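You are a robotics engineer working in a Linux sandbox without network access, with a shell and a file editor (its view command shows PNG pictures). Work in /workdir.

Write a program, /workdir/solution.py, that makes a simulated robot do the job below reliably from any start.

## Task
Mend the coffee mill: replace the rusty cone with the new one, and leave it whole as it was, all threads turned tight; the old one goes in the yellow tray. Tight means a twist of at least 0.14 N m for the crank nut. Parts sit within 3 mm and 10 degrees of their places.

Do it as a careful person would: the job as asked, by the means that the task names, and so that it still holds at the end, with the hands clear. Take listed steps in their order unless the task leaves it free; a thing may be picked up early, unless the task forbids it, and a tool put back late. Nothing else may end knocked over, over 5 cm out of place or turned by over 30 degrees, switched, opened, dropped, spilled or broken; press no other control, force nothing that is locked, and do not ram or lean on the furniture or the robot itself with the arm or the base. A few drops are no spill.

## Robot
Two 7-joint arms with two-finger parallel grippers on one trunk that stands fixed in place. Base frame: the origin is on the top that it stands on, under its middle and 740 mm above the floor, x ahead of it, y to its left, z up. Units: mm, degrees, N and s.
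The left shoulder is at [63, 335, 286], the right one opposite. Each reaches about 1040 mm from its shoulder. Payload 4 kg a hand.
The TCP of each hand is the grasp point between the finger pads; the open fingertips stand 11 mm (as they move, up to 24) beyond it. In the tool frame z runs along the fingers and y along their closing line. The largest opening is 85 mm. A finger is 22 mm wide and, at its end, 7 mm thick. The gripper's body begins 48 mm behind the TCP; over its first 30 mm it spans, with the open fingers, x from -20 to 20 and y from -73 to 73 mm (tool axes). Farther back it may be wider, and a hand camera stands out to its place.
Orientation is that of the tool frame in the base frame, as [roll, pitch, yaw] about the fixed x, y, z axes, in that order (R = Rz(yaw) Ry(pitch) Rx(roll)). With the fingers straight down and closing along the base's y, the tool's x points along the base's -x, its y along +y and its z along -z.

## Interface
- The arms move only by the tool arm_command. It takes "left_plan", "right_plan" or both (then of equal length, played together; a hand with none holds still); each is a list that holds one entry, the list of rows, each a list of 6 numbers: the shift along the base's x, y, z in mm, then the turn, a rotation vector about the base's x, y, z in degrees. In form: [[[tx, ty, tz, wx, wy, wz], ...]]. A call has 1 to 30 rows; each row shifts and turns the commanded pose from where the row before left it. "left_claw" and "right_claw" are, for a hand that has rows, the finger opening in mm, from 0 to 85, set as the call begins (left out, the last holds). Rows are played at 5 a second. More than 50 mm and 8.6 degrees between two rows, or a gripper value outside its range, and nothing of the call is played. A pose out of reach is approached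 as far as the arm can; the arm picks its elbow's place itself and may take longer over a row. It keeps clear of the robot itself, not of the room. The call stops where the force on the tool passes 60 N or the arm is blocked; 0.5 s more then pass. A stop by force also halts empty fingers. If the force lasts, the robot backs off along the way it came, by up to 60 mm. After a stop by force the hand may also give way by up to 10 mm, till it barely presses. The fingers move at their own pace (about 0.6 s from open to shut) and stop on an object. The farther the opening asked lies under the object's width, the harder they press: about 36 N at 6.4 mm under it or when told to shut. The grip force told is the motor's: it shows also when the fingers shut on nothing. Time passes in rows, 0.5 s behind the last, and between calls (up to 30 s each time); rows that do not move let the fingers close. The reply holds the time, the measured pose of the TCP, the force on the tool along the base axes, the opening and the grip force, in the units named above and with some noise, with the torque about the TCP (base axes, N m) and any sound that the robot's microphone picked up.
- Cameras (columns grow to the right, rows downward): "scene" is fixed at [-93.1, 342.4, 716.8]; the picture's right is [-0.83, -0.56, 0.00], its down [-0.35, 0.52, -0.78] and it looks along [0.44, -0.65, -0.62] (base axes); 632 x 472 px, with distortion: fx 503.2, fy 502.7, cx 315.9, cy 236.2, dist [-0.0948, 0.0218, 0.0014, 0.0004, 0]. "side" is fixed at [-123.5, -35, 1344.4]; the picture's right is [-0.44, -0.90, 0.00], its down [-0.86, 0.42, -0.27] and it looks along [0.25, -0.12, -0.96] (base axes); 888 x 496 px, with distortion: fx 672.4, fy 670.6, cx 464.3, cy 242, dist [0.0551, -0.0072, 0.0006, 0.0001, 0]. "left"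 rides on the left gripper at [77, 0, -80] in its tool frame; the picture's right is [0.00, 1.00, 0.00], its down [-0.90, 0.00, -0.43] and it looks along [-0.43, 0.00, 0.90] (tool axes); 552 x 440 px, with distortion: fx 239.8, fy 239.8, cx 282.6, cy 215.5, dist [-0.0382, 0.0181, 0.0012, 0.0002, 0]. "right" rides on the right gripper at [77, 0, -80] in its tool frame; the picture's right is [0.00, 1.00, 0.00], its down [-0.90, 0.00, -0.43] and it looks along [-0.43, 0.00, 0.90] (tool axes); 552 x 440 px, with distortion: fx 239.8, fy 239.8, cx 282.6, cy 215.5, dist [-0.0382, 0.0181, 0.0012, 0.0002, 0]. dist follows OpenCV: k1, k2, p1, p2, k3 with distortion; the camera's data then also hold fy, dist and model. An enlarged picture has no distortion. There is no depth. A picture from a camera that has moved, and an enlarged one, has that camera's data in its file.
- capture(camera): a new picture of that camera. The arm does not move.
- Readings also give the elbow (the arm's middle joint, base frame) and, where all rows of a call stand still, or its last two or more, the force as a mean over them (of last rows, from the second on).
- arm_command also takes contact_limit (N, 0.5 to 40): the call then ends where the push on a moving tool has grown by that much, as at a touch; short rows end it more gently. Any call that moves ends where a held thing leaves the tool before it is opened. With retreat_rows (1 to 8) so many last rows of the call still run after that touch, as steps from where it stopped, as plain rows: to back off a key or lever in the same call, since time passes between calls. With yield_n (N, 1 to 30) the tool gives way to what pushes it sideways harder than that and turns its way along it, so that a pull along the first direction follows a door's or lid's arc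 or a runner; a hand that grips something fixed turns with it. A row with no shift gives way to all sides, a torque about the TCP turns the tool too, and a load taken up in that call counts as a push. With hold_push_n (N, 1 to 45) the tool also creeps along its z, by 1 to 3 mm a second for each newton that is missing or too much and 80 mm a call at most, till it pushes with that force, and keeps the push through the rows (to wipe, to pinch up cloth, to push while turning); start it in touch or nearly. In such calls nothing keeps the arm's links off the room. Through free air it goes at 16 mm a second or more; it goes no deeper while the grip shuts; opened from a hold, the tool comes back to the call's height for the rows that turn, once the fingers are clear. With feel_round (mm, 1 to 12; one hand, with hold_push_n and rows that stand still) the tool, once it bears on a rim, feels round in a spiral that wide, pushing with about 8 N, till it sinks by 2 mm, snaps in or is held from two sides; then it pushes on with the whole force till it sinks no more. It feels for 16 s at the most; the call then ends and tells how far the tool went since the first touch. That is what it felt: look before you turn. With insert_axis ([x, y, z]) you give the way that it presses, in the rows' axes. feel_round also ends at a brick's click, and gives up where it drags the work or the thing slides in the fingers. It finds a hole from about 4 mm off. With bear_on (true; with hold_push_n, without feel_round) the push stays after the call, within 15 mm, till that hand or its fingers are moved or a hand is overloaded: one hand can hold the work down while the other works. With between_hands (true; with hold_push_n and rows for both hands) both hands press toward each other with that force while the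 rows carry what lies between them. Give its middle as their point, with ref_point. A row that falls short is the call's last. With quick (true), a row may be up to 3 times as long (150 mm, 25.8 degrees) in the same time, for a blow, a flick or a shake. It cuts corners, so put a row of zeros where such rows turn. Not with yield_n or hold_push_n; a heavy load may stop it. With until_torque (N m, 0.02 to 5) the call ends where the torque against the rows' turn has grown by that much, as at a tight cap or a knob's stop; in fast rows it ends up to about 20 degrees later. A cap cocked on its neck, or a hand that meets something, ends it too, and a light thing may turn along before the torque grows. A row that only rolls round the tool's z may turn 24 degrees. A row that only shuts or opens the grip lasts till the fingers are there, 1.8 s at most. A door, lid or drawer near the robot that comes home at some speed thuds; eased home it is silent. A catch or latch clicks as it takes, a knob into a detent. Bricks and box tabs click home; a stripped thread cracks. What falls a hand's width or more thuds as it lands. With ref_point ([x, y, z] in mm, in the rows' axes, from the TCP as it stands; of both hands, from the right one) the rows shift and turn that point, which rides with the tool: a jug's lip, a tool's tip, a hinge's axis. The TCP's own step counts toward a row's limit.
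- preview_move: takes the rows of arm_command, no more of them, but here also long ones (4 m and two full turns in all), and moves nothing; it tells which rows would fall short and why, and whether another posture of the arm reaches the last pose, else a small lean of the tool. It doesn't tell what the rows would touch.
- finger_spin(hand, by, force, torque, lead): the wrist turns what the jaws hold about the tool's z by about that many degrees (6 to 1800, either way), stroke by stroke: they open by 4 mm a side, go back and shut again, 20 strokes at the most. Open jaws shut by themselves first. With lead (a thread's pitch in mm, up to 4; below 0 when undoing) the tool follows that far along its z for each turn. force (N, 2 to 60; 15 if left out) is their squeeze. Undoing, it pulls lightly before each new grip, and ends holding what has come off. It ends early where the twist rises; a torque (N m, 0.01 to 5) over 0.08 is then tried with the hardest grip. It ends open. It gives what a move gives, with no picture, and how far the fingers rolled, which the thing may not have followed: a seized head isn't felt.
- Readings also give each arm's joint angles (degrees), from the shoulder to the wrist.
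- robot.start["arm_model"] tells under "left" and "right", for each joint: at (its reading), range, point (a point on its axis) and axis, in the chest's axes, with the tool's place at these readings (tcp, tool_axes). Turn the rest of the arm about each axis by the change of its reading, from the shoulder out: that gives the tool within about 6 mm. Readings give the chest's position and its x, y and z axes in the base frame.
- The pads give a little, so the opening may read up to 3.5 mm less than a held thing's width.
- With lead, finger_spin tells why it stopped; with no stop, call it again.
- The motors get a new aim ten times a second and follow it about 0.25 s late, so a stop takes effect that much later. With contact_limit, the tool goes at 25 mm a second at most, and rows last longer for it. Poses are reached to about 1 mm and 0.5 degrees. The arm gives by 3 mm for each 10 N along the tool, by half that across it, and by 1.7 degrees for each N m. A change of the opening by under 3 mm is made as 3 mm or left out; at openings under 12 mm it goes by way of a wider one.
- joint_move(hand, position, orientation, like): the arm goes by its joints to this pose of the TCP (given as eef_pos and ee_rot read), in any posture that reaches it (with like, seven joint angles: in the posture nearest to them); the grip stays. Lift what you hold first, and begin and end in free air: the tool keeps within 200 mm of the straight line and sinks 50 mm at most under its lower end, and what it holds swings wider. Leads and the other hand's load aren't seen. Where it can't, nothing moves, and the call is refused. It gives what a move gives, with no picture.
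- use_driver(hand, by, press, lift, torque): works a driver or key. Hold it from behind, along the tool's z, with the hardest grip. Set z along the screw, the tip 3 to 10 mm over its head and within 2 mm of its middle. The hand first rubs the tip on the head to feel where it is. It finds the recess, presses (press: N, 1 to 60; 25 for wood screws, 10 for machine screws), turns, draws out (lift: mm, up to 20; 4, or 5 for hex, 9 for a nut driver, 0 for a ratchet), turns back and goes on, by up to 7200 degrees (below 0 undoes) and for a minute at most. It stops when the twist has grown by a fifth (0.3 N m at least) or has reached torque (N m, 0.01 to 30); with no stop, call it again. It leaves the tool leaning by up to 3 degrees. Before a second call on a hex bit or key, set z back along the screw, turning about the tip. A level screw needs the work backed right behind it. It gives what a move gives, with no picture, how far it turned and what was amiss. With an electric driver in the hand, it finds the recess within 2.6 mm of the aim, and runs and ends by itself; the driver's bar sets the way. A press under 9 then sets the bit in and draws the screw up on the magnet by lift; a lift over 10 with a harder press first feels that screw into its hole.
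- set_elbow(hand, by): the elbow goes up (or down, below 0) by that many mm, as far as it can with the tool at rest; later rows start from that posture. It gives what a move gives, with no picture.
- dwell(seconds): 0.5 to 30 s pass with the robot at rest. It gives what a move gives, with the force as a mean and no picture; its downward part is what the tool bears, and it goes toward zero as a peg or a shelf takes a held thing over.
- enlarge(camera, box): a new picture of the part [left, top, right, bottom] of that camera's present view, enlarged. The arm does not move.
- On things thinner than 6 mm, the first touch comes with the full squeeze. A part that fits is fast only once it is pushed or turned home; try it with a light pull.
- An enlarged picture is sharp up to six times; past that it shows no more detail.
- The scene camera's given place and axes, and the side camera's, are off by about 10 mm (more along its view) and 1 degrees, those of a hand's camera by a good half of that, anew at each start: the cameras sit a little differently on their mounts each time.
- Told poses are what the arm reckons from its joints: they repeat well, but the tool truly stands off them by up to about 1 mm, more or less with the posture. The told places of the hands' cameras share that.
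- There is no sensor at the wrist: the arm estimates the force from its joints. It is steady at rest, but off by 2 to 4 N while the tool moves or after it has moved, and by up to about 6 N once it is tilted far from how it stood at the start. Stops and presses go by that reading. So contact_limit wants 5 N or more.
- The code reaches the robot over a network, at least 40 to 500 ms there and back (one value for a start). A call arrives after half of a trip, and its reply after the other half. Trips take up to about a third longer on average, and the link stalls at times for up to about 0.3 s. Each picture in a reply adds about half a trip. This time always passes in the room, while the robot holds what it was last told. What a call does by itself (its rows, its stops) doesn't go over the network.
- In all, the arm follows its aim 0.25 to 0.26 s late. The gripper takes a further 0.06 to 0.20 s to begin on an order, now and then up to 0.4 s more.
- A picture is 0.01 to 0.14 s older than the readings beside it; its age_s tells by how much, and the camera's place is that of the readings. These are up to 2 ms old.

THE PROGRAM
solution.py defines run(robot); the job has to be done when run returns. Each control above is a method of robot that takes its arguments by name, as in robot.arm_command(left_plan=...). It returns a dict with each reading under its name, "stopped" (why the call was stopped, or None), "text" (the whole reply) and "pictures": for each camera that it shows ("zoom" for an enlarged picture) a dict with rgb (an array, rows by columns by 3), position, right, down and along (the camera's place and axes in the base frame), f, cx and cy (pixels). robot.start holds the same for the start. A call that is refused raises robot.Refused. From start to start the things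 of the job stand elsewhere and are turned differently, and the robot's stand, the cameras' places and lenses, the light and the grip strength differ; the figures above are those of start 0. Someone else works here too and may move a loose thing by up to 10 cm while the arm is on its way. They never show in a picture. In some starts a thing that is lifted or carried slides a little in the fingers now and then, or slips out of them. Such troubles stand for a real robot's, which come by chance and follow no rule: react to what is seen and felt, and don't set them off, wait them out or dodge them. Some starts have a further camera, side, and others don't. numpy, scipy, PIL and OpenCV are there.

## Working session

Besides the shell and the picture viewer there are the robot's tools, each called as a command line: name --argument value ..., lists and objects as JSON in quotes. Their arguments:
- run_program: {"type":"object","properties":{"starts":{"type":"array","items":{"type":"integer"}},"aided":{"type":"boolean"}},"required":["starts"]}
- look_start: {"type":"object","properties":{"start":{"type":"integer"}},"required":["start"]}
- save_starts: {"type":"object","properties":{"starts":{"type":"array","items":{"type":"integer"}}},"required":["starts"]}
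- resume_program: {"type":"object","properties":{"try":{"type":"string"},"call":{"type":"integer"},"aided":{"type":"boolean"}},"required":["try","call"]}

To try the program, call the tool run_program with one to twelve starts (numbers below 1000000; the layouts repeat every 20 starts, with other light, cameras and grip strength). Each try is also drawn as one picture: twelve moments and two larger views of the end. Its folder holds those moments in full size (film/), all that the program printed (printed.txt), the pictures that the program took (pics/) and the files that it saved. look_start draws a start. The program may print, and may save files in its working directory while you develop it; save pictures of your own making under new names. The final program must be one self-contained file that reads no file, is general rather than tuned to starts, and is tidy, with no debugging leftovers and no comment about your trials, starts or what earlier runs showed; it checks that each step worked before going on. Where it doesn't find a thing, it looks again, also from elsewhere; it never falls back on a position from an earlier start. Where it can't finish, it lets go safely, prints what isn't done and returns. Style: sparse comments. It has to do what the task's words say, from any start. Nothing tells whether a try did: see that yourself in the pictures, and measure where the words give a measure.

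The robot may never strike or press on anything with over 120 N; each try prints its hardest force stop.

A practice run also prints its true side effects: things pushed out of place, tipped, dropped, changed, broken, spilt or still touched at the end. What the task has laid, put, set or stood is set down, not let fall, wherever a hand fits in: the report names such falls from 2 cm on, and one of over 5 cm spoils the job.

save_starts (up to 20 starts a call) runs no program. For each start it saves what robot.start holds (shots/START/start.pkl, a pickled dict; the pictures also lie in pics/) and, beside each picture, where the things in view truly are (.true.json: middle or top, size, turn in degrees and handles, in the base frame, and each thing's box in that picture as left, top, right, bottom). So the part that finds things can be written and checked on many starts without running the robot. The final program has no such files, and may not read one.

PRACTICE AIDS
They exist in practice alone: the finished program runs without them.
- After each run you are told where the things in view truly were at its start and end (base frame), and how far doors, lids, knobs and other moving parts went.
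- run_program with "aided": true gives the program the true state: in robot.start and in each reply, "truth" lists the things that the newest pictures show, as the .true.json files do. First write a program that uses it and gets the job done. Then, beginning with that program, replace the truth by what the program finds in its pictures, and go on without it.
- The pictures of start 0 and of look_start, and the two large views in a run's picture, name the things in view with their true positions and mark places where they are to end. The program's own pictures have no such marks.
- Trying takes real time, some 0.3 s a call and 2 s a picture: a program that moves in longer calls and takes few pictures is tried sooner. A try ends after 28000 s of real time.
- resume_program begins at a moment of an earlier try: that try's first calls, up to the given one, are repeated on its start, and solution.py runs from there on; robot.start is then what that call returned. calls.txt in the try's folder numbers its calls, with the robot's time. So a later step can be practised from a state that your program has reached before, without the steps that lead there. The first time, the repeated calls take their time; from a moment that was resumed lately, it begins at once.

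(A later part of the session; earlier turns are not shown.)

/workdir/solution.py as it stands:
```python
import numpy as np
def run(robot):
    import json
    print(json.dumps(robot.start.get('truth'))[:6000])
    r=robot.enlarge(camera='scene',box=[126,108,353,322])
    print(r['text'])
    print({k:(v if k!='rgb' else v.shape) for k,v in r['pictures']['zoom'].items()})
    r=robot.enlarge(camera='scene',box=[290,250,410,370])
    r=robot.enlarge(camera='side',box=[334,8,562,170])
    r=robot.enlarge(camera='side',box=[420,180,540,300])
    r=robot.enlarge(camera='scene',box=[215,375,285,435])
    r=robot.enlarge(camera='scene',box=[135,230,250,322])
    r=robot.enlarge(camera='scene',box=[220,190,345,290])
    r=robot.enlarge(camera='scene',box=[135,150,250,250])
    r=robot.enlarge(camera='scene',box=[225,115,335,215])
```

View /workdir/view/all_scene.png

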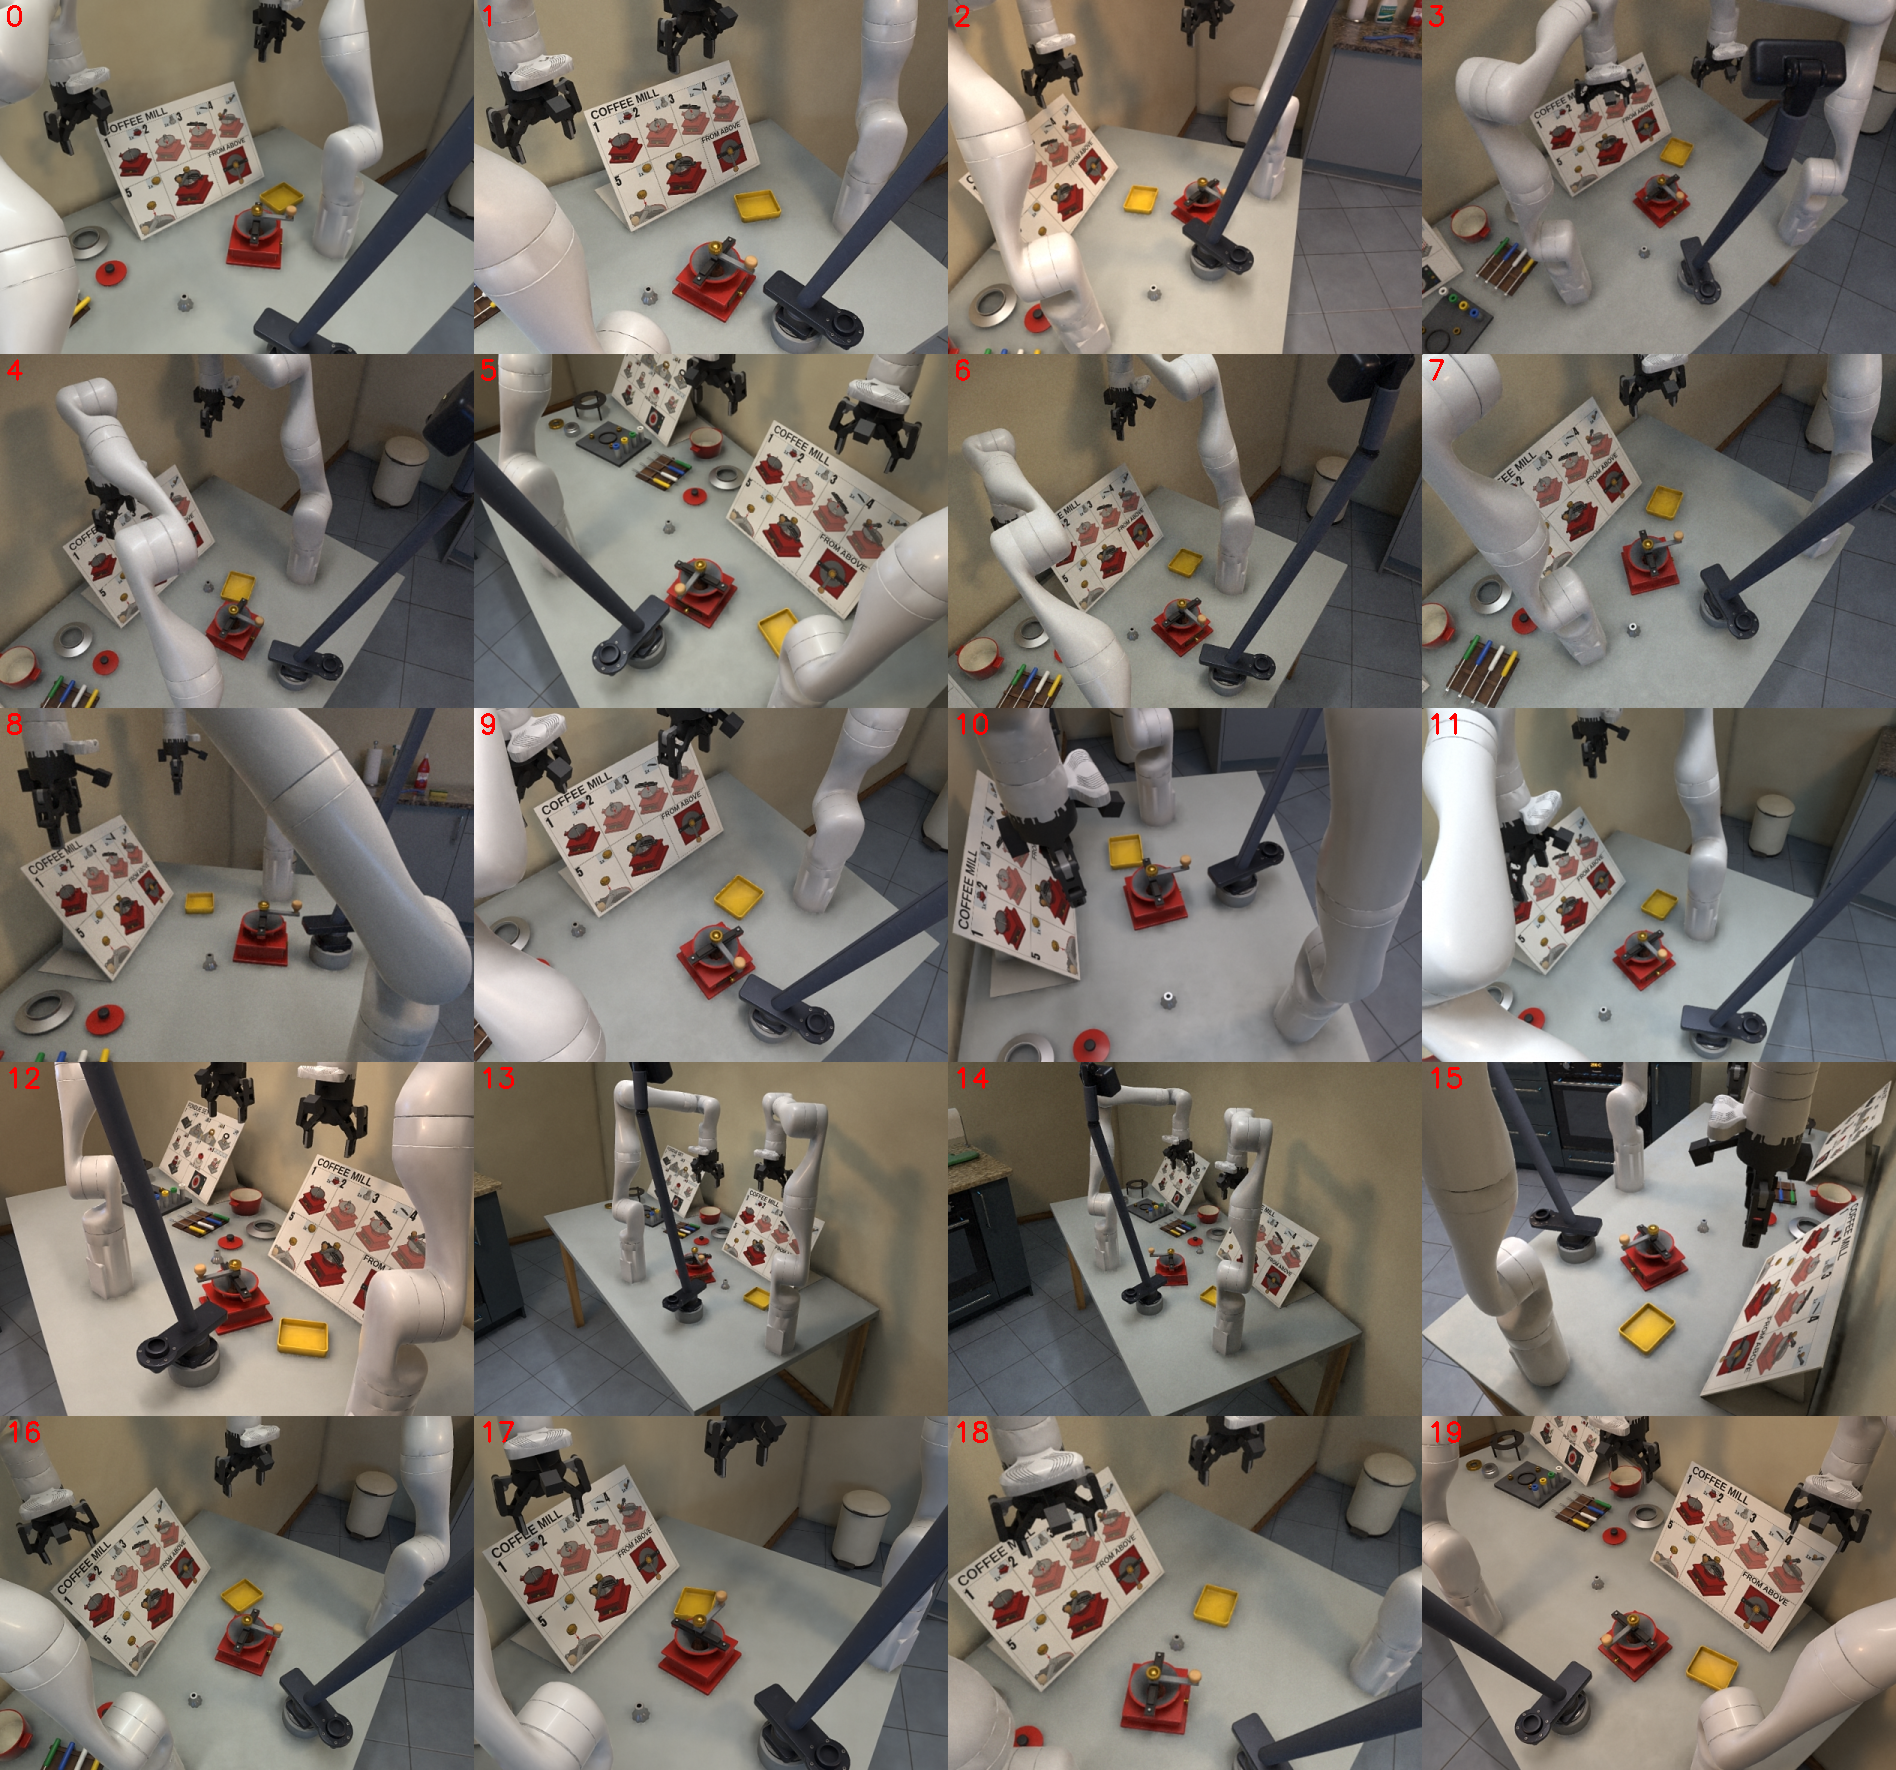

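run_program --starts '[0]' --aided true

```text
start 0: the program ran to its end; ended at 3 s after 9 calls; force stops 0; side effects: none; picture: runs/002_start0/film.png
truly, at the start (base frame, mm): coffee mill middle [214.0, -219.0, 63.0], turned -64.0 degrees; new cone middle [251.0, 8.0, 17.0], turned 30.0 degrees; bridge bar middle [214.0, -219.0, 93.0], turned -63.0 degrees; mill crank middle [178.0, -237.0, 121.0], turned -153.0 degrees; crank nut middle [214.0, -219.0, 125.0], turned -64.0 degrees; rusty cone middle [214.0, -219.0, 67.0], turned -64.0 degrees; scrap top [242.0, -406.0, 4.0], turned -107.0 degrees; splash guard middle [572.0, 12.0, 12.0], turned -90.0 degrees; fondue lid middle [447.0, 42.0, 15.0], turned -90.0 degrees; leaflet middle [491.0, -301.0, 133.0], turned -107.0 degrees; green fondue fork middle [534.0, 199.0, 15.0], turned 0.0 degrees; fondue pot middle [652.0, 147.0, 28.0], turned -90.0 degrees; blue fondue fork middle [498.0, 199.0, 15.0], turned 0.0 degrees; white fondue fork middle [462.0, 199.0, 15.0], turned 0.0 degrees; yellow fondue fork middle [426.0, 199.0, 15.0], turned 0.0 degrees; fork rest middle [482.0, 192.0, 6.0], turned -90.0 degrees
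truly, at the end (base frame, mm): coffee mill middle [214.0, -219.0, 63.0], turned -64.0 degrees; new cone middle [251.0, 8.0, 17.0], turned 30.0 degrees; bridge bar middle [214.0, -219.0, 93.0], turned -63.0 degrees; mill crank middle [178.0, -237.0, 121.0], turned -153.0 degrees; crank nut middle [214.0, -219.0, 125.0], turned -64.0 degrees; rusty cone middle [214.0, -219.0, 67.0], turned -64.0 degrees; scrap top [242.0, -406.0, 4.0], turned -107.0 degrees; splash guard middle [572.0, 12.0, 12.0], turned -90.0 degrees; fondue lid middle [447.0, 42.0, 15.0], turned -90.0 degrees; leaflet middle [491.0, -301.0, 133.0], turned -107.0 degrees; green fondue fork middle [534.0, 199.0, 15.0], turned 0.0 degrees; fondue pot middle [652.0, 147.0, 28.0], turned -90.0 degrees; blue fondue fork middle [498.0, 199.0, 15.0], turned 0.0 degrees; white fondue fork middle [462.0, 199.0, 15.0], turned 0.0 degrees; yellow fondue fork middle [426.0, 199.0, 15.0], turned 0.0 degrees; fork rest middle [482.0, 192.0, 6.0], turned -90.0 degrees
[{"name": "coffee mill", "centre": [214.0, -219.0, 63.0], "size": [134.0, 130.0, 125.0], "yaw": -64.0, "tilt": 0, "foot_top_z": [0.0, 125.0]}, {"name": "new cone", "centre": [251.0, 8.0, 17.0], "size": [34.0, 34.0, 33.0], "yaw": 30.0, "tilt": 0, "foot_top_z": [0.0, 33.0]}, {"name": "bridge bar", "centre": [214.0, -219.0, 93.0], "size": [134.0, 18.0, 18.0], "yaw": -63.0, "tilt": 0, "foot_top_z": [84.0, 102.0]}, {"name": "mill crank", "centre": [178.0, -237.0, 121.0], "size": [97.0, 25.0, 40.0], "yaw": -153.0, "tilt": 1, "foot_top_z": [100.0, 142.0]}, {"name": "crank nut", "centre": [214.0, -219.0, 125.0], "size": [27.0, 27.0, 20.0], "yaw": -64.0, "tilt": 0, "foot_top_z": [114.0, 135.0]}, {"name": "rusty cone", "centre": [214.0, -219.0, 67.0], "size":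 [34.0, 34.0, 33.0], "yaw": -64.0, "tilt": 0, "foot_top_z": [50.0, 83.0]}, {"name": "scrap", "top": [242.0, -406.0, 4.0], "size": [94.0, 79.0], "yaw": -107.0}, {"name": "splash guard", "centre": [572.0, 12.0, 12.0], "size": [112.0, 112.0, 24.0], "yaw": -90.0, "tilt": 0, "foot_top_z": [0.0, 24.0]}, {"name": "fondue lid", "centre": [447.0, 42.0, 15.0], "size": [72.0, 72.0, 29.0], "yaw": -90.0, "tilt": 0, "foot_top_z": [0.0, 29.0]}, {"name": "leaflet", "centre": [491.0, -301.0, 133.0], "size": [420.0, 193.0, 265.0], "yaw": -107.0, "tilt": 0, "foot_top_z": [0.0, 265.0]}, {"name": "green fondue fork", "centre": [534.0, 199.0, 15.0], "size": [12.0, 12.0, 157.0], "yaw": 0.0, "tilt": 87, "foot_top_z": [2.0, 27.0]}, {"name": "fondue pot", "centre": [652.0, 147.0, 28.0], "size": [106.0, 140.0, 56.0], "yaw": -90.0, "tilt": 0, "foot_top_z": [0.0, 56.0]}, {"name": "blue fondue fork", "centre": [498.0, 199.0, 15.0], "size": [12.0, 12.0, 157.0], "yaw": 0.0, "tilt": 87, "foot_top_z": [2.0, 27.0]}, {"name": "white fondue fork", "centre": [462.0, 199.0, 15.0], "size": [12.0, 12.0, 157.0], "yaw": 0.0, "tilt": 87, "foot_top_z": [2.0, 27.0]}, {"name": "yellow fondue fork", "centre": [426.0, 199.0, 15.0], "size": [12.0, 12.0, 157.0], "yaw": 0.0, "tilt": 87, "foot_top_z": [2.0, 27.0]}, {"name": "fork rest", "centre": [482.0, 192.0, 6.0], "size": [120.0, 135.0, 12.0], "yaw": -90.0, "tilt": 0, "foot_top_z": [0.0, 12.0]}]
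2.16 times; it has an f, cx and cy of its own
{'position': array([-93.1, 342.4, 716.8]), 'right': array([-0.8301, -0.5576,  0.    ]), 'down': array([-0.3482,  0.5183, -0.7811]), 'along': array([ 0.4356, -0.6484, -0.6244]), 'f': 1088.8, 'cx': 485.2, 'cy': 283.7, 'age_s': 0.077, 'rgb': (472, 632, 3)}
```

```bash
cd /workdir; ls -R runs/002_start0; cat runs/002_start0/calls.txt; cat > tools.py <<'E'
import cv2, numpy as np, sys, glob
def montage(files,out,cols=2,sz=None,label=True):
    ims=[cv2.imread(f) for f in files]
    if sz is None: sz=(max(i.shape[1] for i in ims),max(i.shape[0] for i in ims))
    o=[]
    for f,i in zip(files,ims):
        s=min(sz[0]/i.shape[1],sz[1]/i.shape[0])
        if s!=1: i=cv2.resize(i,None,fx=s,fy=s,interpolation=cv2.INTER_AREA if s<1 else cv2.INTER_CUBIC)
        c=np.zeros((sz[1],sz[0],3),np.uint8); c[:i.shape[0],:i.shape[1]]=i[:sz[1],:sz[0]]
        if label: cv2.putText(c,f.split('/')[-1][:-4],(4,16),0,0.5,(0,255,255),1)
        o.append(c)
    while len(o)%cols: o.append(np.zeros_like(o[0]))
    cv2.imwrite(out,np.vstack([np.hstack(o[r:r+cols]) for r in range(0,len(o),cols)]))
if __name__=='__main__':
    montage(sys.argv[3:],sys.argv[1],int(sys.argv[2]))
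E
python3 tools.py view/a.png 3 $(ls runs/002_start0/pics/*zoom*.png)
```

```text
runs/002_start0:
calls.txt
film
film.png
pics
printed.txt
solution.py

runs/002_start0/film:
00_0s.png
01_0s.png
02_0s.png
03_0s.png
04_0s.png
05_0s.png
06_3s.png
07_3s.png
08_3s.png
09_3s.png
10_3s.png
11_3s.png

runs/002_start0/pics:
000_left.json
000_left.png
000_right.json
000_right.png
000_scene.json
000_scene.png
000_side.json
000_side.png
001_zoom.json
001_zoom.png
002_zoom.json
002_zoom.png
003_zoom.json
003_zoom.png
004_zoom.json
004_zoom.png
005_zoom.json
005_zoom.png
006_zoom.json
006_zoom.png
007_zoom.json
007_zoom.png
008_zoom.json
008_zoom.png
009_zoom.json
009_zoom.png
1 0.1 s enlarge
2 0.5 s enlarge
3 0.8 s enlarge
4 1.1 s enlarge
5 1.5 s enlarge
6 1.9 s enlarge
7 2.2 s enlarge
8 2.6 s enlarge
9 2.9 s enlarge
```

View /workdir/view/a.png

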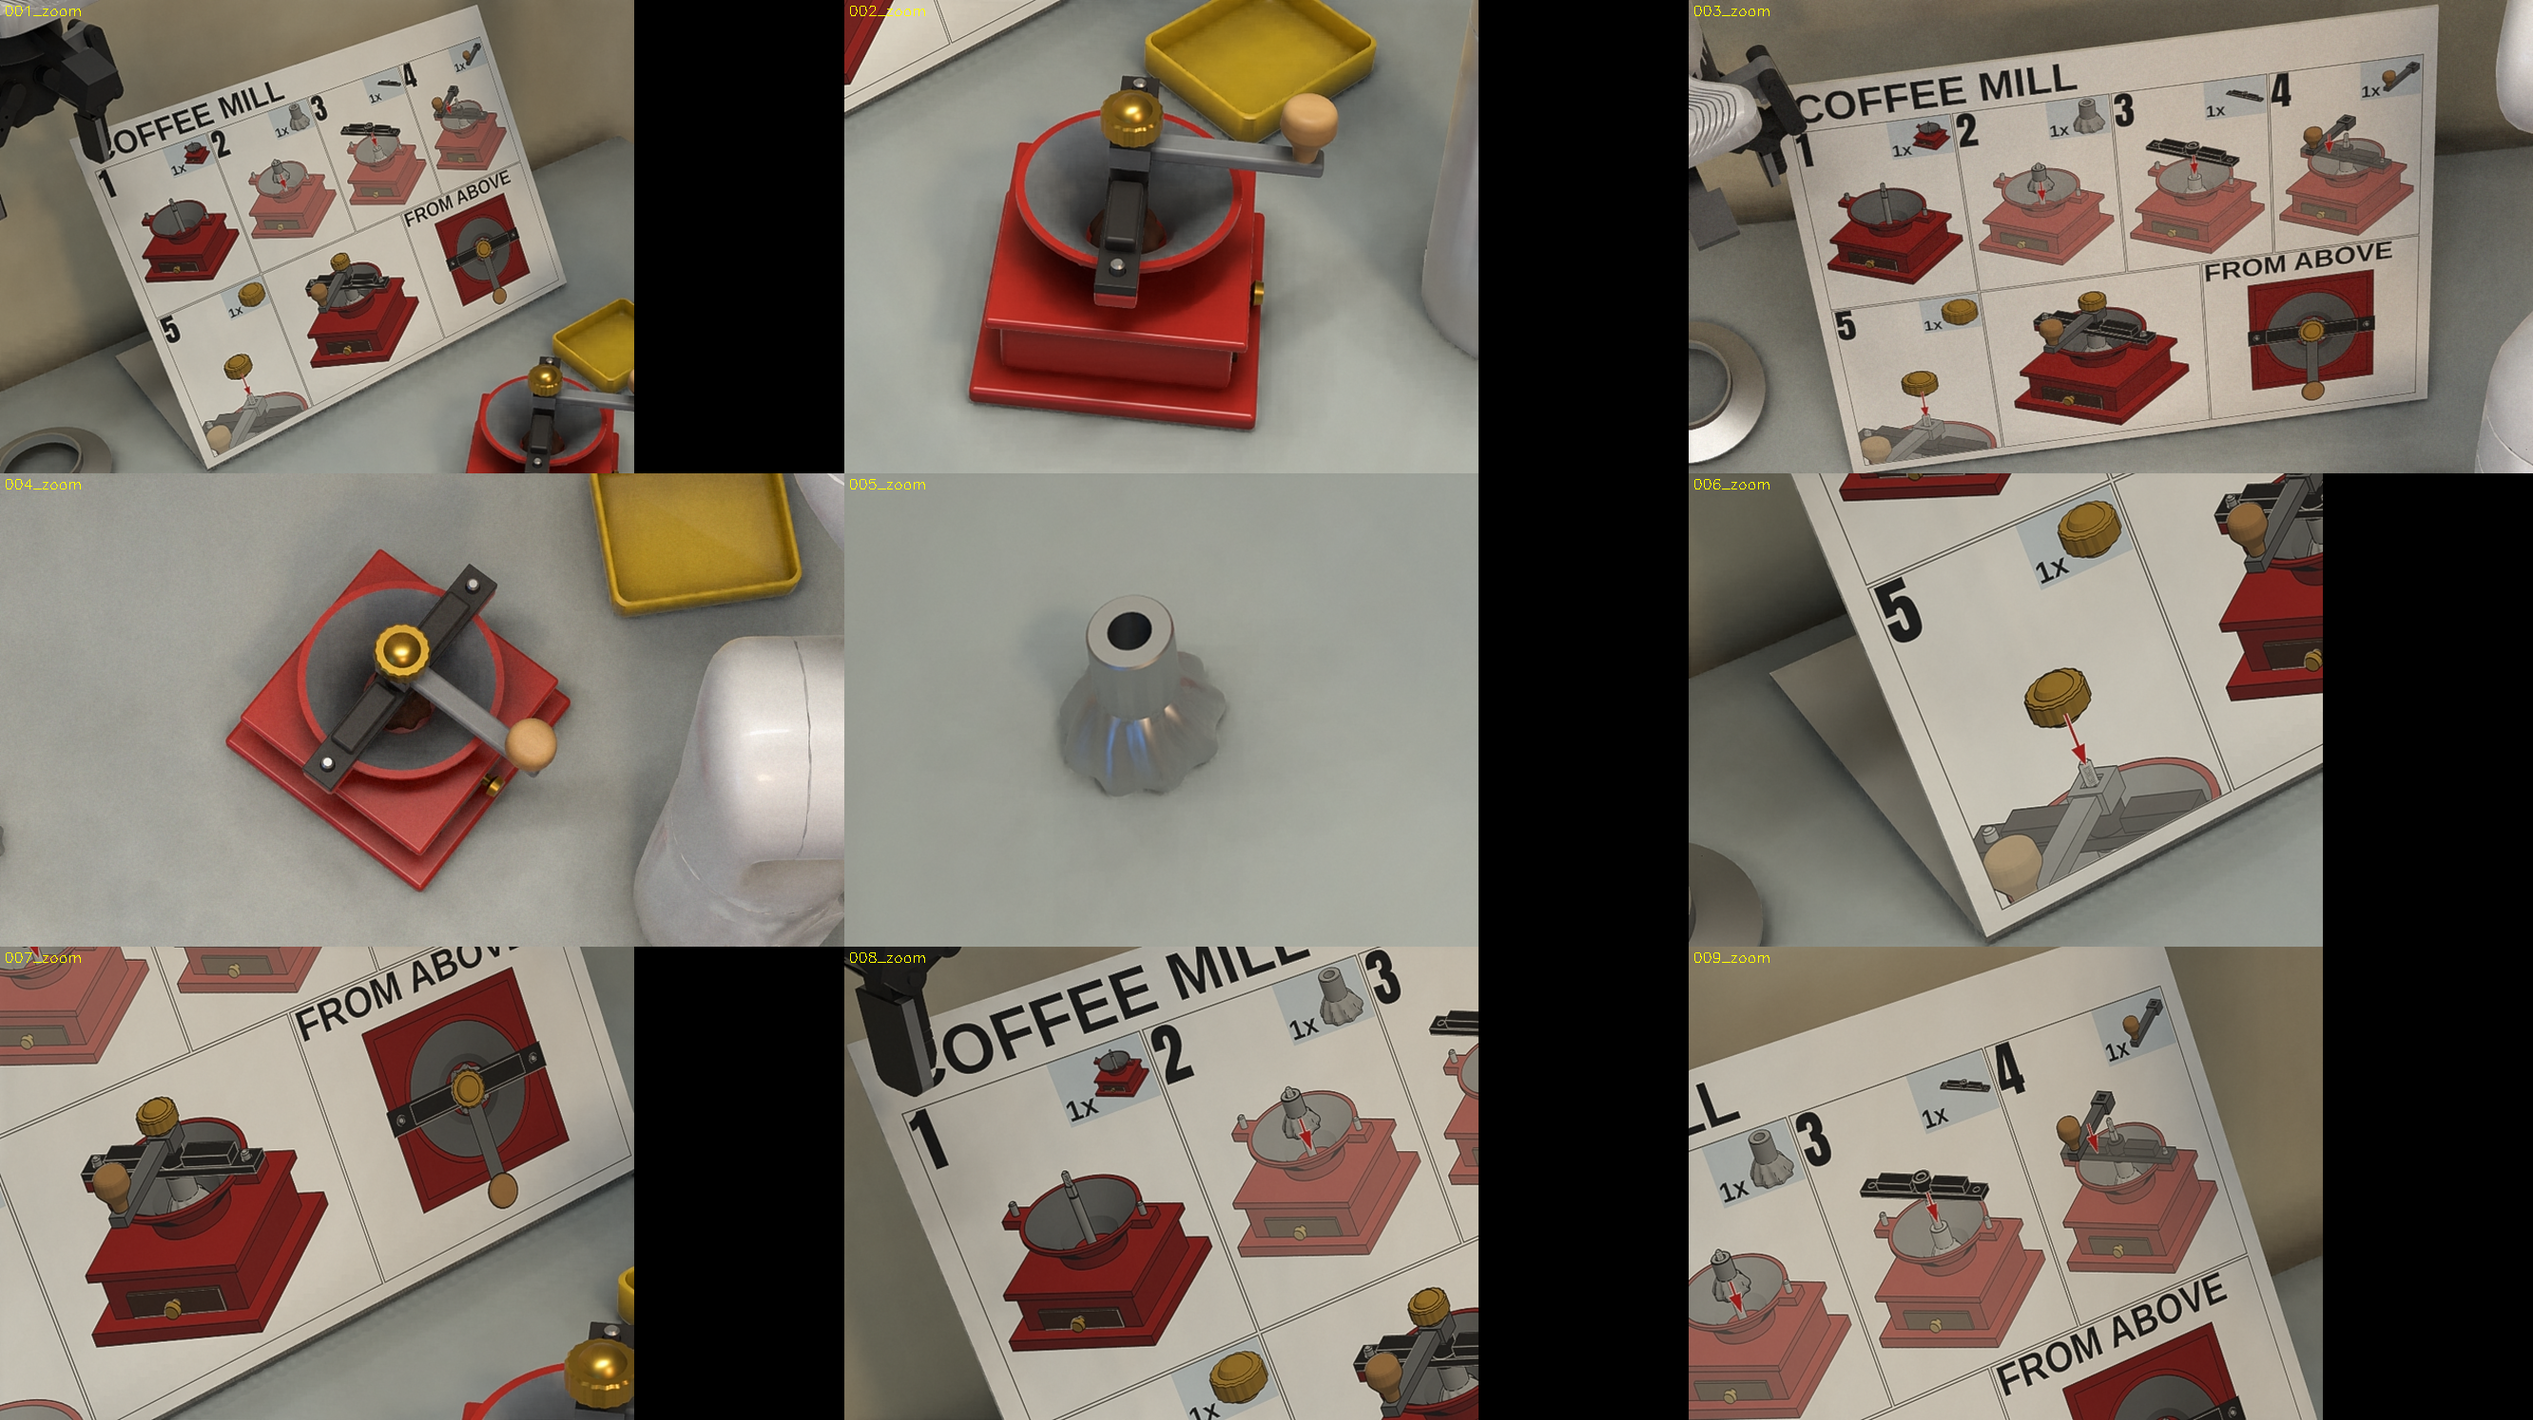

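```bash
cd /workdir; cat > lib0.py <<'E'
import numpy as np, time, os, json, pickle
from scipy.spatial.transform import Rotation as Rot
def Rof(rpy): return Rot.from_euler('xyz',rpy,degrees=True).as_matrix()
def down(yaw,tilt=0):
    """tool x (camera side) points along yaw; tilt>0 leans the fingers toward the camera side"""
    R=Rot.from_euler('z',yaw,degrees=True).as_matrix()@np.diag([1.,-1,-1])
    return R@Rot.from_euler('y',tilt,degrees=True).as_matrix()
CAM=np.array([77.,0,-80]); ALONG=np.array([-0.43,0,0.903])
class X:
    def __init__(s,robot):
        s.r=robot; s.last=dict(robot.start); s.n=0; s.log=[]
    def call(s,name,**k):
        r=getattr(s.r,name)(**k); s.n+=1
        s.last.update({a:b for a,b in r.items() if a!='pictures'})
        s.log.append((name,k,{a:b for a,b in r.items() if a!='pictures'},{c:{a:b for a,b in p.items() if a!='rgb'} for c,p in (r.get('pictures') or {}).items()}))
        return r
    def save(s): pickle.dump(s.log,open('log.pkl','wb'))
    def pose(s,h): return np.array(s.last[h+'_eef_pos'],float),Rof(s.last[h+'_ee_rot'])
    def st(s,h):
        L=s.last; return f"#{s.n} t={L['time']} p={L[h+'_eef_pos']} r={L[h+'_ee_rot']} F={L[h+'_wrist_force']} M={L[h+'_moment']} w={L[h+'_grip_width']} g={L[h+'_gripper_force']} stop={L.get('stopped')}"
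    def extra(s):
        return [l for l in s.last['text'].split('\n') if not l.startswith(('left_','right_','time','chest'))]
    def go(s,h,p=None,R=None,claw=None,step=40,rstep=8,still=0,**k):
        p0,R0=s.pose(h); p=p0 if p is None else np.array(p,float); R=R0 if R is None else R
        d=p-p0; w=Rot.from_matrix(R@R0.T).as_rotvec(degrees=True)
        n=int(max(1,np.ceil(np.linalg.norm(d)/step),np.ceil(np.linalg.norm(w)/rstep)))
        rows=[list(map(float,np.r_[d,w]/n))]*n+[[0]*6]*still
        while rows:
            a={h+'_plan':[rows[:30]]}; rows=rows[30:]
            if claw is not None: a[h+'_claw']=claw
            r=s.call('arm_command',**a,**k)
            if r['stopped']: break
        return r
    def grip(s,h,w,n=3): return s.call('arm_command',**{h+'_plan':[[[0]*6]*n],h+'_claw':w})
    def view(s,h,P,yaw,dist,tilt=0):
        R=down(yaw,tilt); return s.go(h,np.array(P)-R@(CAM+ALONG*dist),R)
    def zoom(s,h,P,half):
        p,R=s.pose(h); q=R.T@(np.array(P)-p)-CAM
        z=q@ALONG; u=282.6+239.8*q[1]/z; v=215.5+239.8*(q@[-0.903,0,-0.43])/z; a=239.8*half/z
        b=[max(0,u-a*1.25),max(0,v-a),min(552,u+a*1.25),min(440,v+a)]
        return s.call('enlarge',camera=h,box=[int(round(x)) for x in b])
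    def T(s,name):
        for t in s.last['truth']:
            if t['name']==name: return t
E
cat > e1.py <<'E'
def run(robot):
    x=X(robot); h='right'
    print(os.getcwd(), os.path.exists('/workdir/lib0.py'), os.cpu_count())
    M=np.array(x.T('coffee mill')['centre']); M[2]=100
    t0=time.time()
    r=x.view(h,M,180,330); print(r['text'],list(r['pictures'] or {}),time.time()-t0)
    r=x.call('capture',camera=h); print(r['text'],list(r),time.time()-t0)
    x.zoom(h,M,90); print(x.last['text'],time.time()-t0)
    for yaw,tilt in ((180,0),(135,0),(90,0),(45,0),(0,0),(0,25),(-45,0),(-90,0),(-90,-30),(-90,0),(-135,0)):
        x.view(h,M,yaw,230,tilt); print(yaw,tilt,x.st(h),x.last[h+'_joint angles'],x.extra())
        x.zoom(h,M,75)
    x.save()
E
cat lib0.py e1.py > solution.py
```

```text
(no output)
```

run_program --starts '[5]' --aided true

```text
start 5: the program ran to its end; ended at 25 s after 25 calls; force stops 0; side effects: none; picture: runs/003_start5/film.png
truly, at the start (base frame, mm): coffee mill middle [181.0, -24.0, 63.0], turned -87.0 degrees; new cone middle [304.0, 174.0, 17.0], turned 15.0 degrees; bridge bar middle [181.0, -24.0, 93.0], turned -87.0 degrees; mill crank middle [141.0, -26.0, 121.0], turned -177.0 degrees; crank nut middle [181.0, -24.0, 125.0], turned -87.0 degrees; rusty cone middle [181.0, -24.0, 67.0], turned -87.0 degrees; scrap top [203.0, -238.0, 4.0], turned -117.0 degrees; leaflet middle [465.0, -158.0, 133.0], turned -105.0 degrees; fondue lid middle [447.0, 192.0, 15.0], turned -90.0 degrees; splash guard middle [572.0, 162.0, 12.0], turned -90.0 degrees; yellow fondue fork middle [426.0, 349.0, 15.0], turned 0.0 degrees; white fondue fork middle [462.0, 349.0, 15.0], turned 0.0 degrees; blue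 fondue fork middle [498.0, 349.0, 15.0], turned 0.0 degrees; green fondue fork middle [534.0, 349.0, 15.0], turned 0.0 degrees; fork rest middle [482.0, 342.0, 6.0], turned -90.0 degrees; fondue pot middle [652.0, 297.0, 28.0], turned -90.0 degrees
truly, at the end (base frame, mm): coffee mill middle [181.0, -24.0, 63.0], turned -87.0 degrees; new cone middle [304.0, 174.0, 17.0], turned 15.0 degrees; bridge bar middle [181.0, -24.0, 93.0], turned -87.0 degrees; mill crank middle [141.0, -26.0, 121.0], turned -177.0 degrees; crank nut middle [181.0, -24.0, 125.0], turned -87.0 degrees; rusty cone middle [181.0, -24.0, 67.0], turned -87.0 degrees; scrap top [203.0, -238.0, 4.0], turned -117.0 degrees; yellow tray middle [203.0, -238.0, 11.0], turned -117.0 degrees; fondue lid middle [447.0, 192.0, 15.0], turned -90.0 degrees; leaflet middle [465.0, -158.0, 133.0], turned -105.0 degrees; splash guard middle [572.0, 162.0, 12.0], turned -90.0 degrees; yellow fondue fork middle [426.0, 349.0, 15.0], turned 0.0 degrees; white fondue fork middle [462.0, 349.0, 15.0], turned 0.0 degrees; blue fondue fork middle [498.0, 349.0, 15.0], turned 0.0 degrees; green fondue fork middle [534.0, 349.0, 15.0], turned 0.0 degrees; fork rest middle [482.0, 342.0, 6.0], turned -90.0 degrees
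-0.01] w=85.1 g=0.0 stop=None [-59.8, -19.0, -113.8, 110.4, -19.4, 63.0, 88.5] ["right joints allow a turn about the tool's z of: [140.0, -100.0]"]
90 0 #8 t=8.3 p=[181.6, -2.5, 228.0] r=[180.0, 0.1, 90.2] F=[0.5, 0.1, -0.6] M=[0.02, -0.03, -0.11] w=85.1 g=0.0 stop=None [-58.5, -26.4, -103.4, 108.5, -27.8, 67.7, 55.2] ["right joints allow a turn about the tool's z of: [80.0, -140.0]"]
45 0 #10 t=10.3 p=[196.3, -8.3, 226.6] r=[-179.9, -0.1, 44.9] F=[2.2, 0.7, -2.7] M=[-0.25, 0.31, -0.11] w=85.1 g=0.1 stop=None [-58.1, -34.8, -91.6, 108.8, -36.6, 73.7, 22.7] ["right joints allow a turn about the tool's z of: [40.0, -180.0]"]
0 0 #12 t=12.3 p=[202.5, -23.9, 228.0] r=[-179.8, -0.1, -0.1] F=[0.0, 0.6, -0.6] M=[-0.05, 0.06, -0.05] w=85.1 g=0.1 stop=None [-58.5, -43.3, -80.2, 110.6, -43.3, 81.5, -10.5] ["right joints allow a turn about the tool's z of: [0.0, -230.0]"]
0 25 #14 t=13.9 p=[147.1, -24.0, 225.4] r=[179.8, -24.9, 0.1] F=[2.3, 1.0, 0.6] M=[0.05, 0.23, -0.03] w=85.1 g=0.1 stop=None [-29.8, -61.8, -65.2, 118.4, -43.2, 73.0, -24.6] ["right joints allow a turn about the tool's z of: [20.0, -280.0]"]
-45 0 #16 t=16.2 p=[196.8, -39.5, 227.1] r=[-180.0, -0.1, -45.0] F=[-0.4, 4.3, -1.2] M=[-0.62, 0.02, -0.06] w=85.1 g=0.1 stop=None [-56.8, -43.4, -77.5, 113.0, -42.6, 81.5, -53.5] ["right joints allow a turn about the tool's z of: [0.0, -270.0]"]
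-90 0 #18 t=18.2 p=[181.3, -45.5, 228.1] r=[-180.0, 0.3, -89.6] F=[0.7, 1.4, -0.3] M=[-0.12, -0.02, 0.0] w=85.1 g=0.1 stop=None [-53.9, -45.6, -73.2, 115.0, -43.8, 83.8, -96.5] ["right joints allow a turn about the tool's z of: [0.0, -320.0]"]
-90 -30 #20 t=20.1 p=[181.6, -104.9, 201.1] r=[179.7, 28.8, -90.2] F=[-0.4, 2.2, -0.3] M=[-0.26, 0.02, -0.14] w=85.1 g=0.0 stop=None [-58.1, -28.8, -55.9, 145.1, -56.8, 70.4, -54.0] ['right hand out of reach, approached as far as the arm can: row 4 (row 4: joint 4 at its end (1 is at the shoulder); short by 3.0 mm and 1.0 degrees)', "right joints allow a turn about the tool's z of: [140.0, -250.0]"]
-90 0 #22 t=22.3 p=[181.2, -45.3, 227.6] r=[180.0, -0.5, -90.0] F=[2.0, 2.7, -3.1] M=[-0.4, 0.27, -0.03] w=85.1 g=0.1 stop=None [-53.9, -45.5, -73.9, 114.5, -43.2, 83.7, -97.8] ["right joints allow a turn about the tool's z of: [0.0, -320.0]"]
-135 0 #24 t=24.3 p=[165.7, -39.7, 227.8] r=[-179.9, 0.4, -135.1] F=[0.4, 1.7, 0.2] M=[-0.16, 0.05, 0.07] w=85.1 g=0.0 stop=None [-50.5, -46.0, -72.8, 115.1, -43.8, 83.7, -145.0] ["right joints allow a turn about the tool's z of: [0.0, -360.0]"]
```

```bash
cd /workdir; head -c 3800 runs/003_start5/printed.txt; ls runs/003_start5 runs/003_start5/pics | tr '\n' ' '; python3 tools.py view/a.png 4 runs/003_start5/pics/002_right.png $(ls runs/003_start5/pics/*zoom*.png)
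```

```text
/workdir/runs/003_start5 True 2
time: 2.6
left_eef_pos: [443.1, 122.1, 341.7]
left_ee_rot: [180.0, 0.0, 180.0]
left_wrist_force: [0.1, 0.3, 0.2]
left_moment: [-0.02, 0.03, -0.01]
left_grip_width: 85.1
left_gripper_force: 0.2
left_joint angles: [5.9, 20.3, -33.1, 78.8, 11.0, 84.2, 141.6]
left_elbow: [201.9, 322.1, 681.8]
right_eef_pos: [115.6, -23.7, 317.6]
right_ee_rot: [-179.9, 0.2, -180.0]
right_wrist_force: [-0.8, 0.1, 0.1]
right_moment: [0.02, -0.12, -0.08]
right_grip_width: 85.1
right_gripper_force: 0.0
right_joint angles: [-49.3, -3.7, -122.1, 102.4, -3.0, 75.7, 107.9]
right_elbow: [27.0, -314.9, 704.9]
right joints allow a turn about the tool's z of: [340.0, -60.0]
chest position: [-0.2, -0.1, 285.8]
chest axes: [[1.0, 0.0, 0.0], [0.0, 1.0, 0.0], [0.0, 0.0, 1.0]] [] 1.6240429878234863
taken ['stopped', 'text', 'taken', 'truth', 'pictures'] 2.415905475616455
3.36 times; it has an f, cx and cy of its own 3.156756639480591
180 0 #4 t=4.2 p=[159.4, -24.7, 227.6] r=[180.0, -0.2, 180.0] F=[1.7, 0.7, -0.6] M=[-0.11, 0.17, 0.06] w=85.1 g=0.0 stop=None [-64.4, -13.1, -123.2, 113.2, -12.8, 60.4, 126.9] ["right joints allow a turn about the tool's z of: [200.0, -50.0]"]
135 0 #6 t=6.2 p=[165.4, -8.4, 228.4] r=[179.9, 0.0, 134.7] F=[0.1, 0.0, -0.8] M=[-0.01, -0.05, -0.01] w=85.1 g=0.0 stop=None [-59.8, -19.0, -113.8, 110.4, -19.4, 63.0, 88.5] ["right joints allow a turn about the tool's z of: [140.0, -100.0]"]
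90 0 #8 t=8.3 p=[181.6, -2.5, 228.0] r=[180.0, 0.1, 90.2] F=[0.5, 0.1, -0.6] M=[0.02, -0.03, -0.11] w=85.1 g=0.0 stop=None [-58.5, -26.4, -103.4, 108.5, -27.8, 67.7, 55.2] ["right joints allow a turn about the tool's z of: [80.0, -140.0]"]
45 0 #10 t=10.3 p=[196.3, -8.3, 226.6] r=[-179.9, -0.1, 44.9] F=[2.2, 0.7, -2.7] M=[-0.25, 0.31, -0.11] w=85.1 g=0.1 stop=None [-58.1, -34.8, -91.6, 108.8, -36.6, 73.7, 22.7] ["right joints allow a turn about the tool's z of: [40.0, -180.0]"]
0 0 #12 t=12.3 p=[202.5, -23.9, 228.0] r=[-179.8, -0.1, -0.1] F=[0.0, 0.6, -0.6] M=[-0.05, 0.06, -0.05] w=85.1 g=0.1 stop=None [-58.5, -43.3, -80.2, 110.6, -43.3, 81.5, -10.5] ["right joints allow a turn about the tool's z of: [0.0, -230.0]"]
0 25 #14 t=13.9 p=[147.1, -24.0, 225.4] r=[179.8, -24.9, 0.1] F=[2.3, 1.0, 0.6] M=[0.05, 0.23, -0.03] w=85.1 g=0.1 stop=None [-29.8, -61.8, -65.2, 118.4, -43.2, 73.0, -24.6] ["right joints allow a turn about the tool's z of: [20.0, -280.0]"]
-45 0 #16 t=16.2 p=[196.8, -39.5, 227.1] r=[-180.0, -0.1, -45.0] F=[-0.4, 4.3, -1.2] M=[-0.62, 0.02, -0.06] w=85.1 g=0.1 stop=None [-56.8, -43.4, -77.5, 113.0, -42.6, 81.5, -53.5] ["right joints allow a turn about the tool's z of: [0.0, -270.0]"]
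-90 0 #18 t=18.2 p=[181.3, -45.5, 228.1] r=[-180.0, 0.3, -89.6] F=[0.7, 1.4, -0.3] M=[-0.12, -0.02, 0.0] w=85.1 g=0.1 stop=None [-53.9, -45.6, -73.2, 115.0, -43.8, 83.8, -96.5] ["right joints allow a turn about the tool's z of: [0.0, -320.0]"]
-90 -30 #20 t=20.1 p=[181.6, -104.9, 201.1] r=[179.7, 28.8, -90.2] F=[-0.4, 2.2, -0.3] M=[-0.26, 0.02, -0.14] w=85.1 g=0.0 stop=None [-58.1, -28.8, -55.9, 145.1, -56.8, 70.4, -54.0] ['right hand out of reach, approached as far as the arm can: row 4 (row 4: joint 4 at its end (1 is at the shoulder); short by 3.0 mm and 1.0 degrees)', "right joints allow a turn about the tool's z of: [140.0, -250.0]"]
-90 0 #22 t=22.3 p=[181.2, -45.3, 227.6] r=[180.0, -0.5, -90.0] F=[2.0, 2.7, -3.1] M=[-0.4, 0.27, -0.03] w=85.1 g=0.1 stop=None [-53.9, -45.5, -73.9, 114.5, -43.2, 83.7, -97.8] ["right joints allow a turn about the tool's z of: [0.0, -320.0]"]
-135 0 #24 t=24.3 p=[165.7, -39.7, 227.8] r=[-179.9, 0.4, -135.1] F=[0.4, 1.7, 0.2] M=[-0.16, 0.05, 0.07] w=85.1 g=0.0 stop=None [-50.5, -46.0, -72.8, 115.1, -43.8, 83.7, -145.0] ["right joints allow a turn about the tool's z of: [0.0, -360.0]"]
runs/003_start5: calls.txt film film.png log.pkl pics printed.txt solution.py  runs/003_start5/pics: 000_left.json 000_left.png 000_right.json 000_right.png 000_scene.json 000_scene.png 000_side.json 000_side.png 002_right.json 002_right.png 003_zoom.json 003_zoom.png 005_zoom.json 005_zoom.png 008_zoom.json 008_zoom.png 010_zoom.json 010_zoom.png 012_zoom.json 012_zoom.png 015_zoom.json 015_zoom.png 017_zoom.json 017_zoom.png 019_zoom.json 019_zoom.png 022_zoom.json 022_zoom.png 024_zoom.json 024_zoom.png 026_zoom.json 026_zoom.png 029_zoom.json 029_zoom.png 
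```

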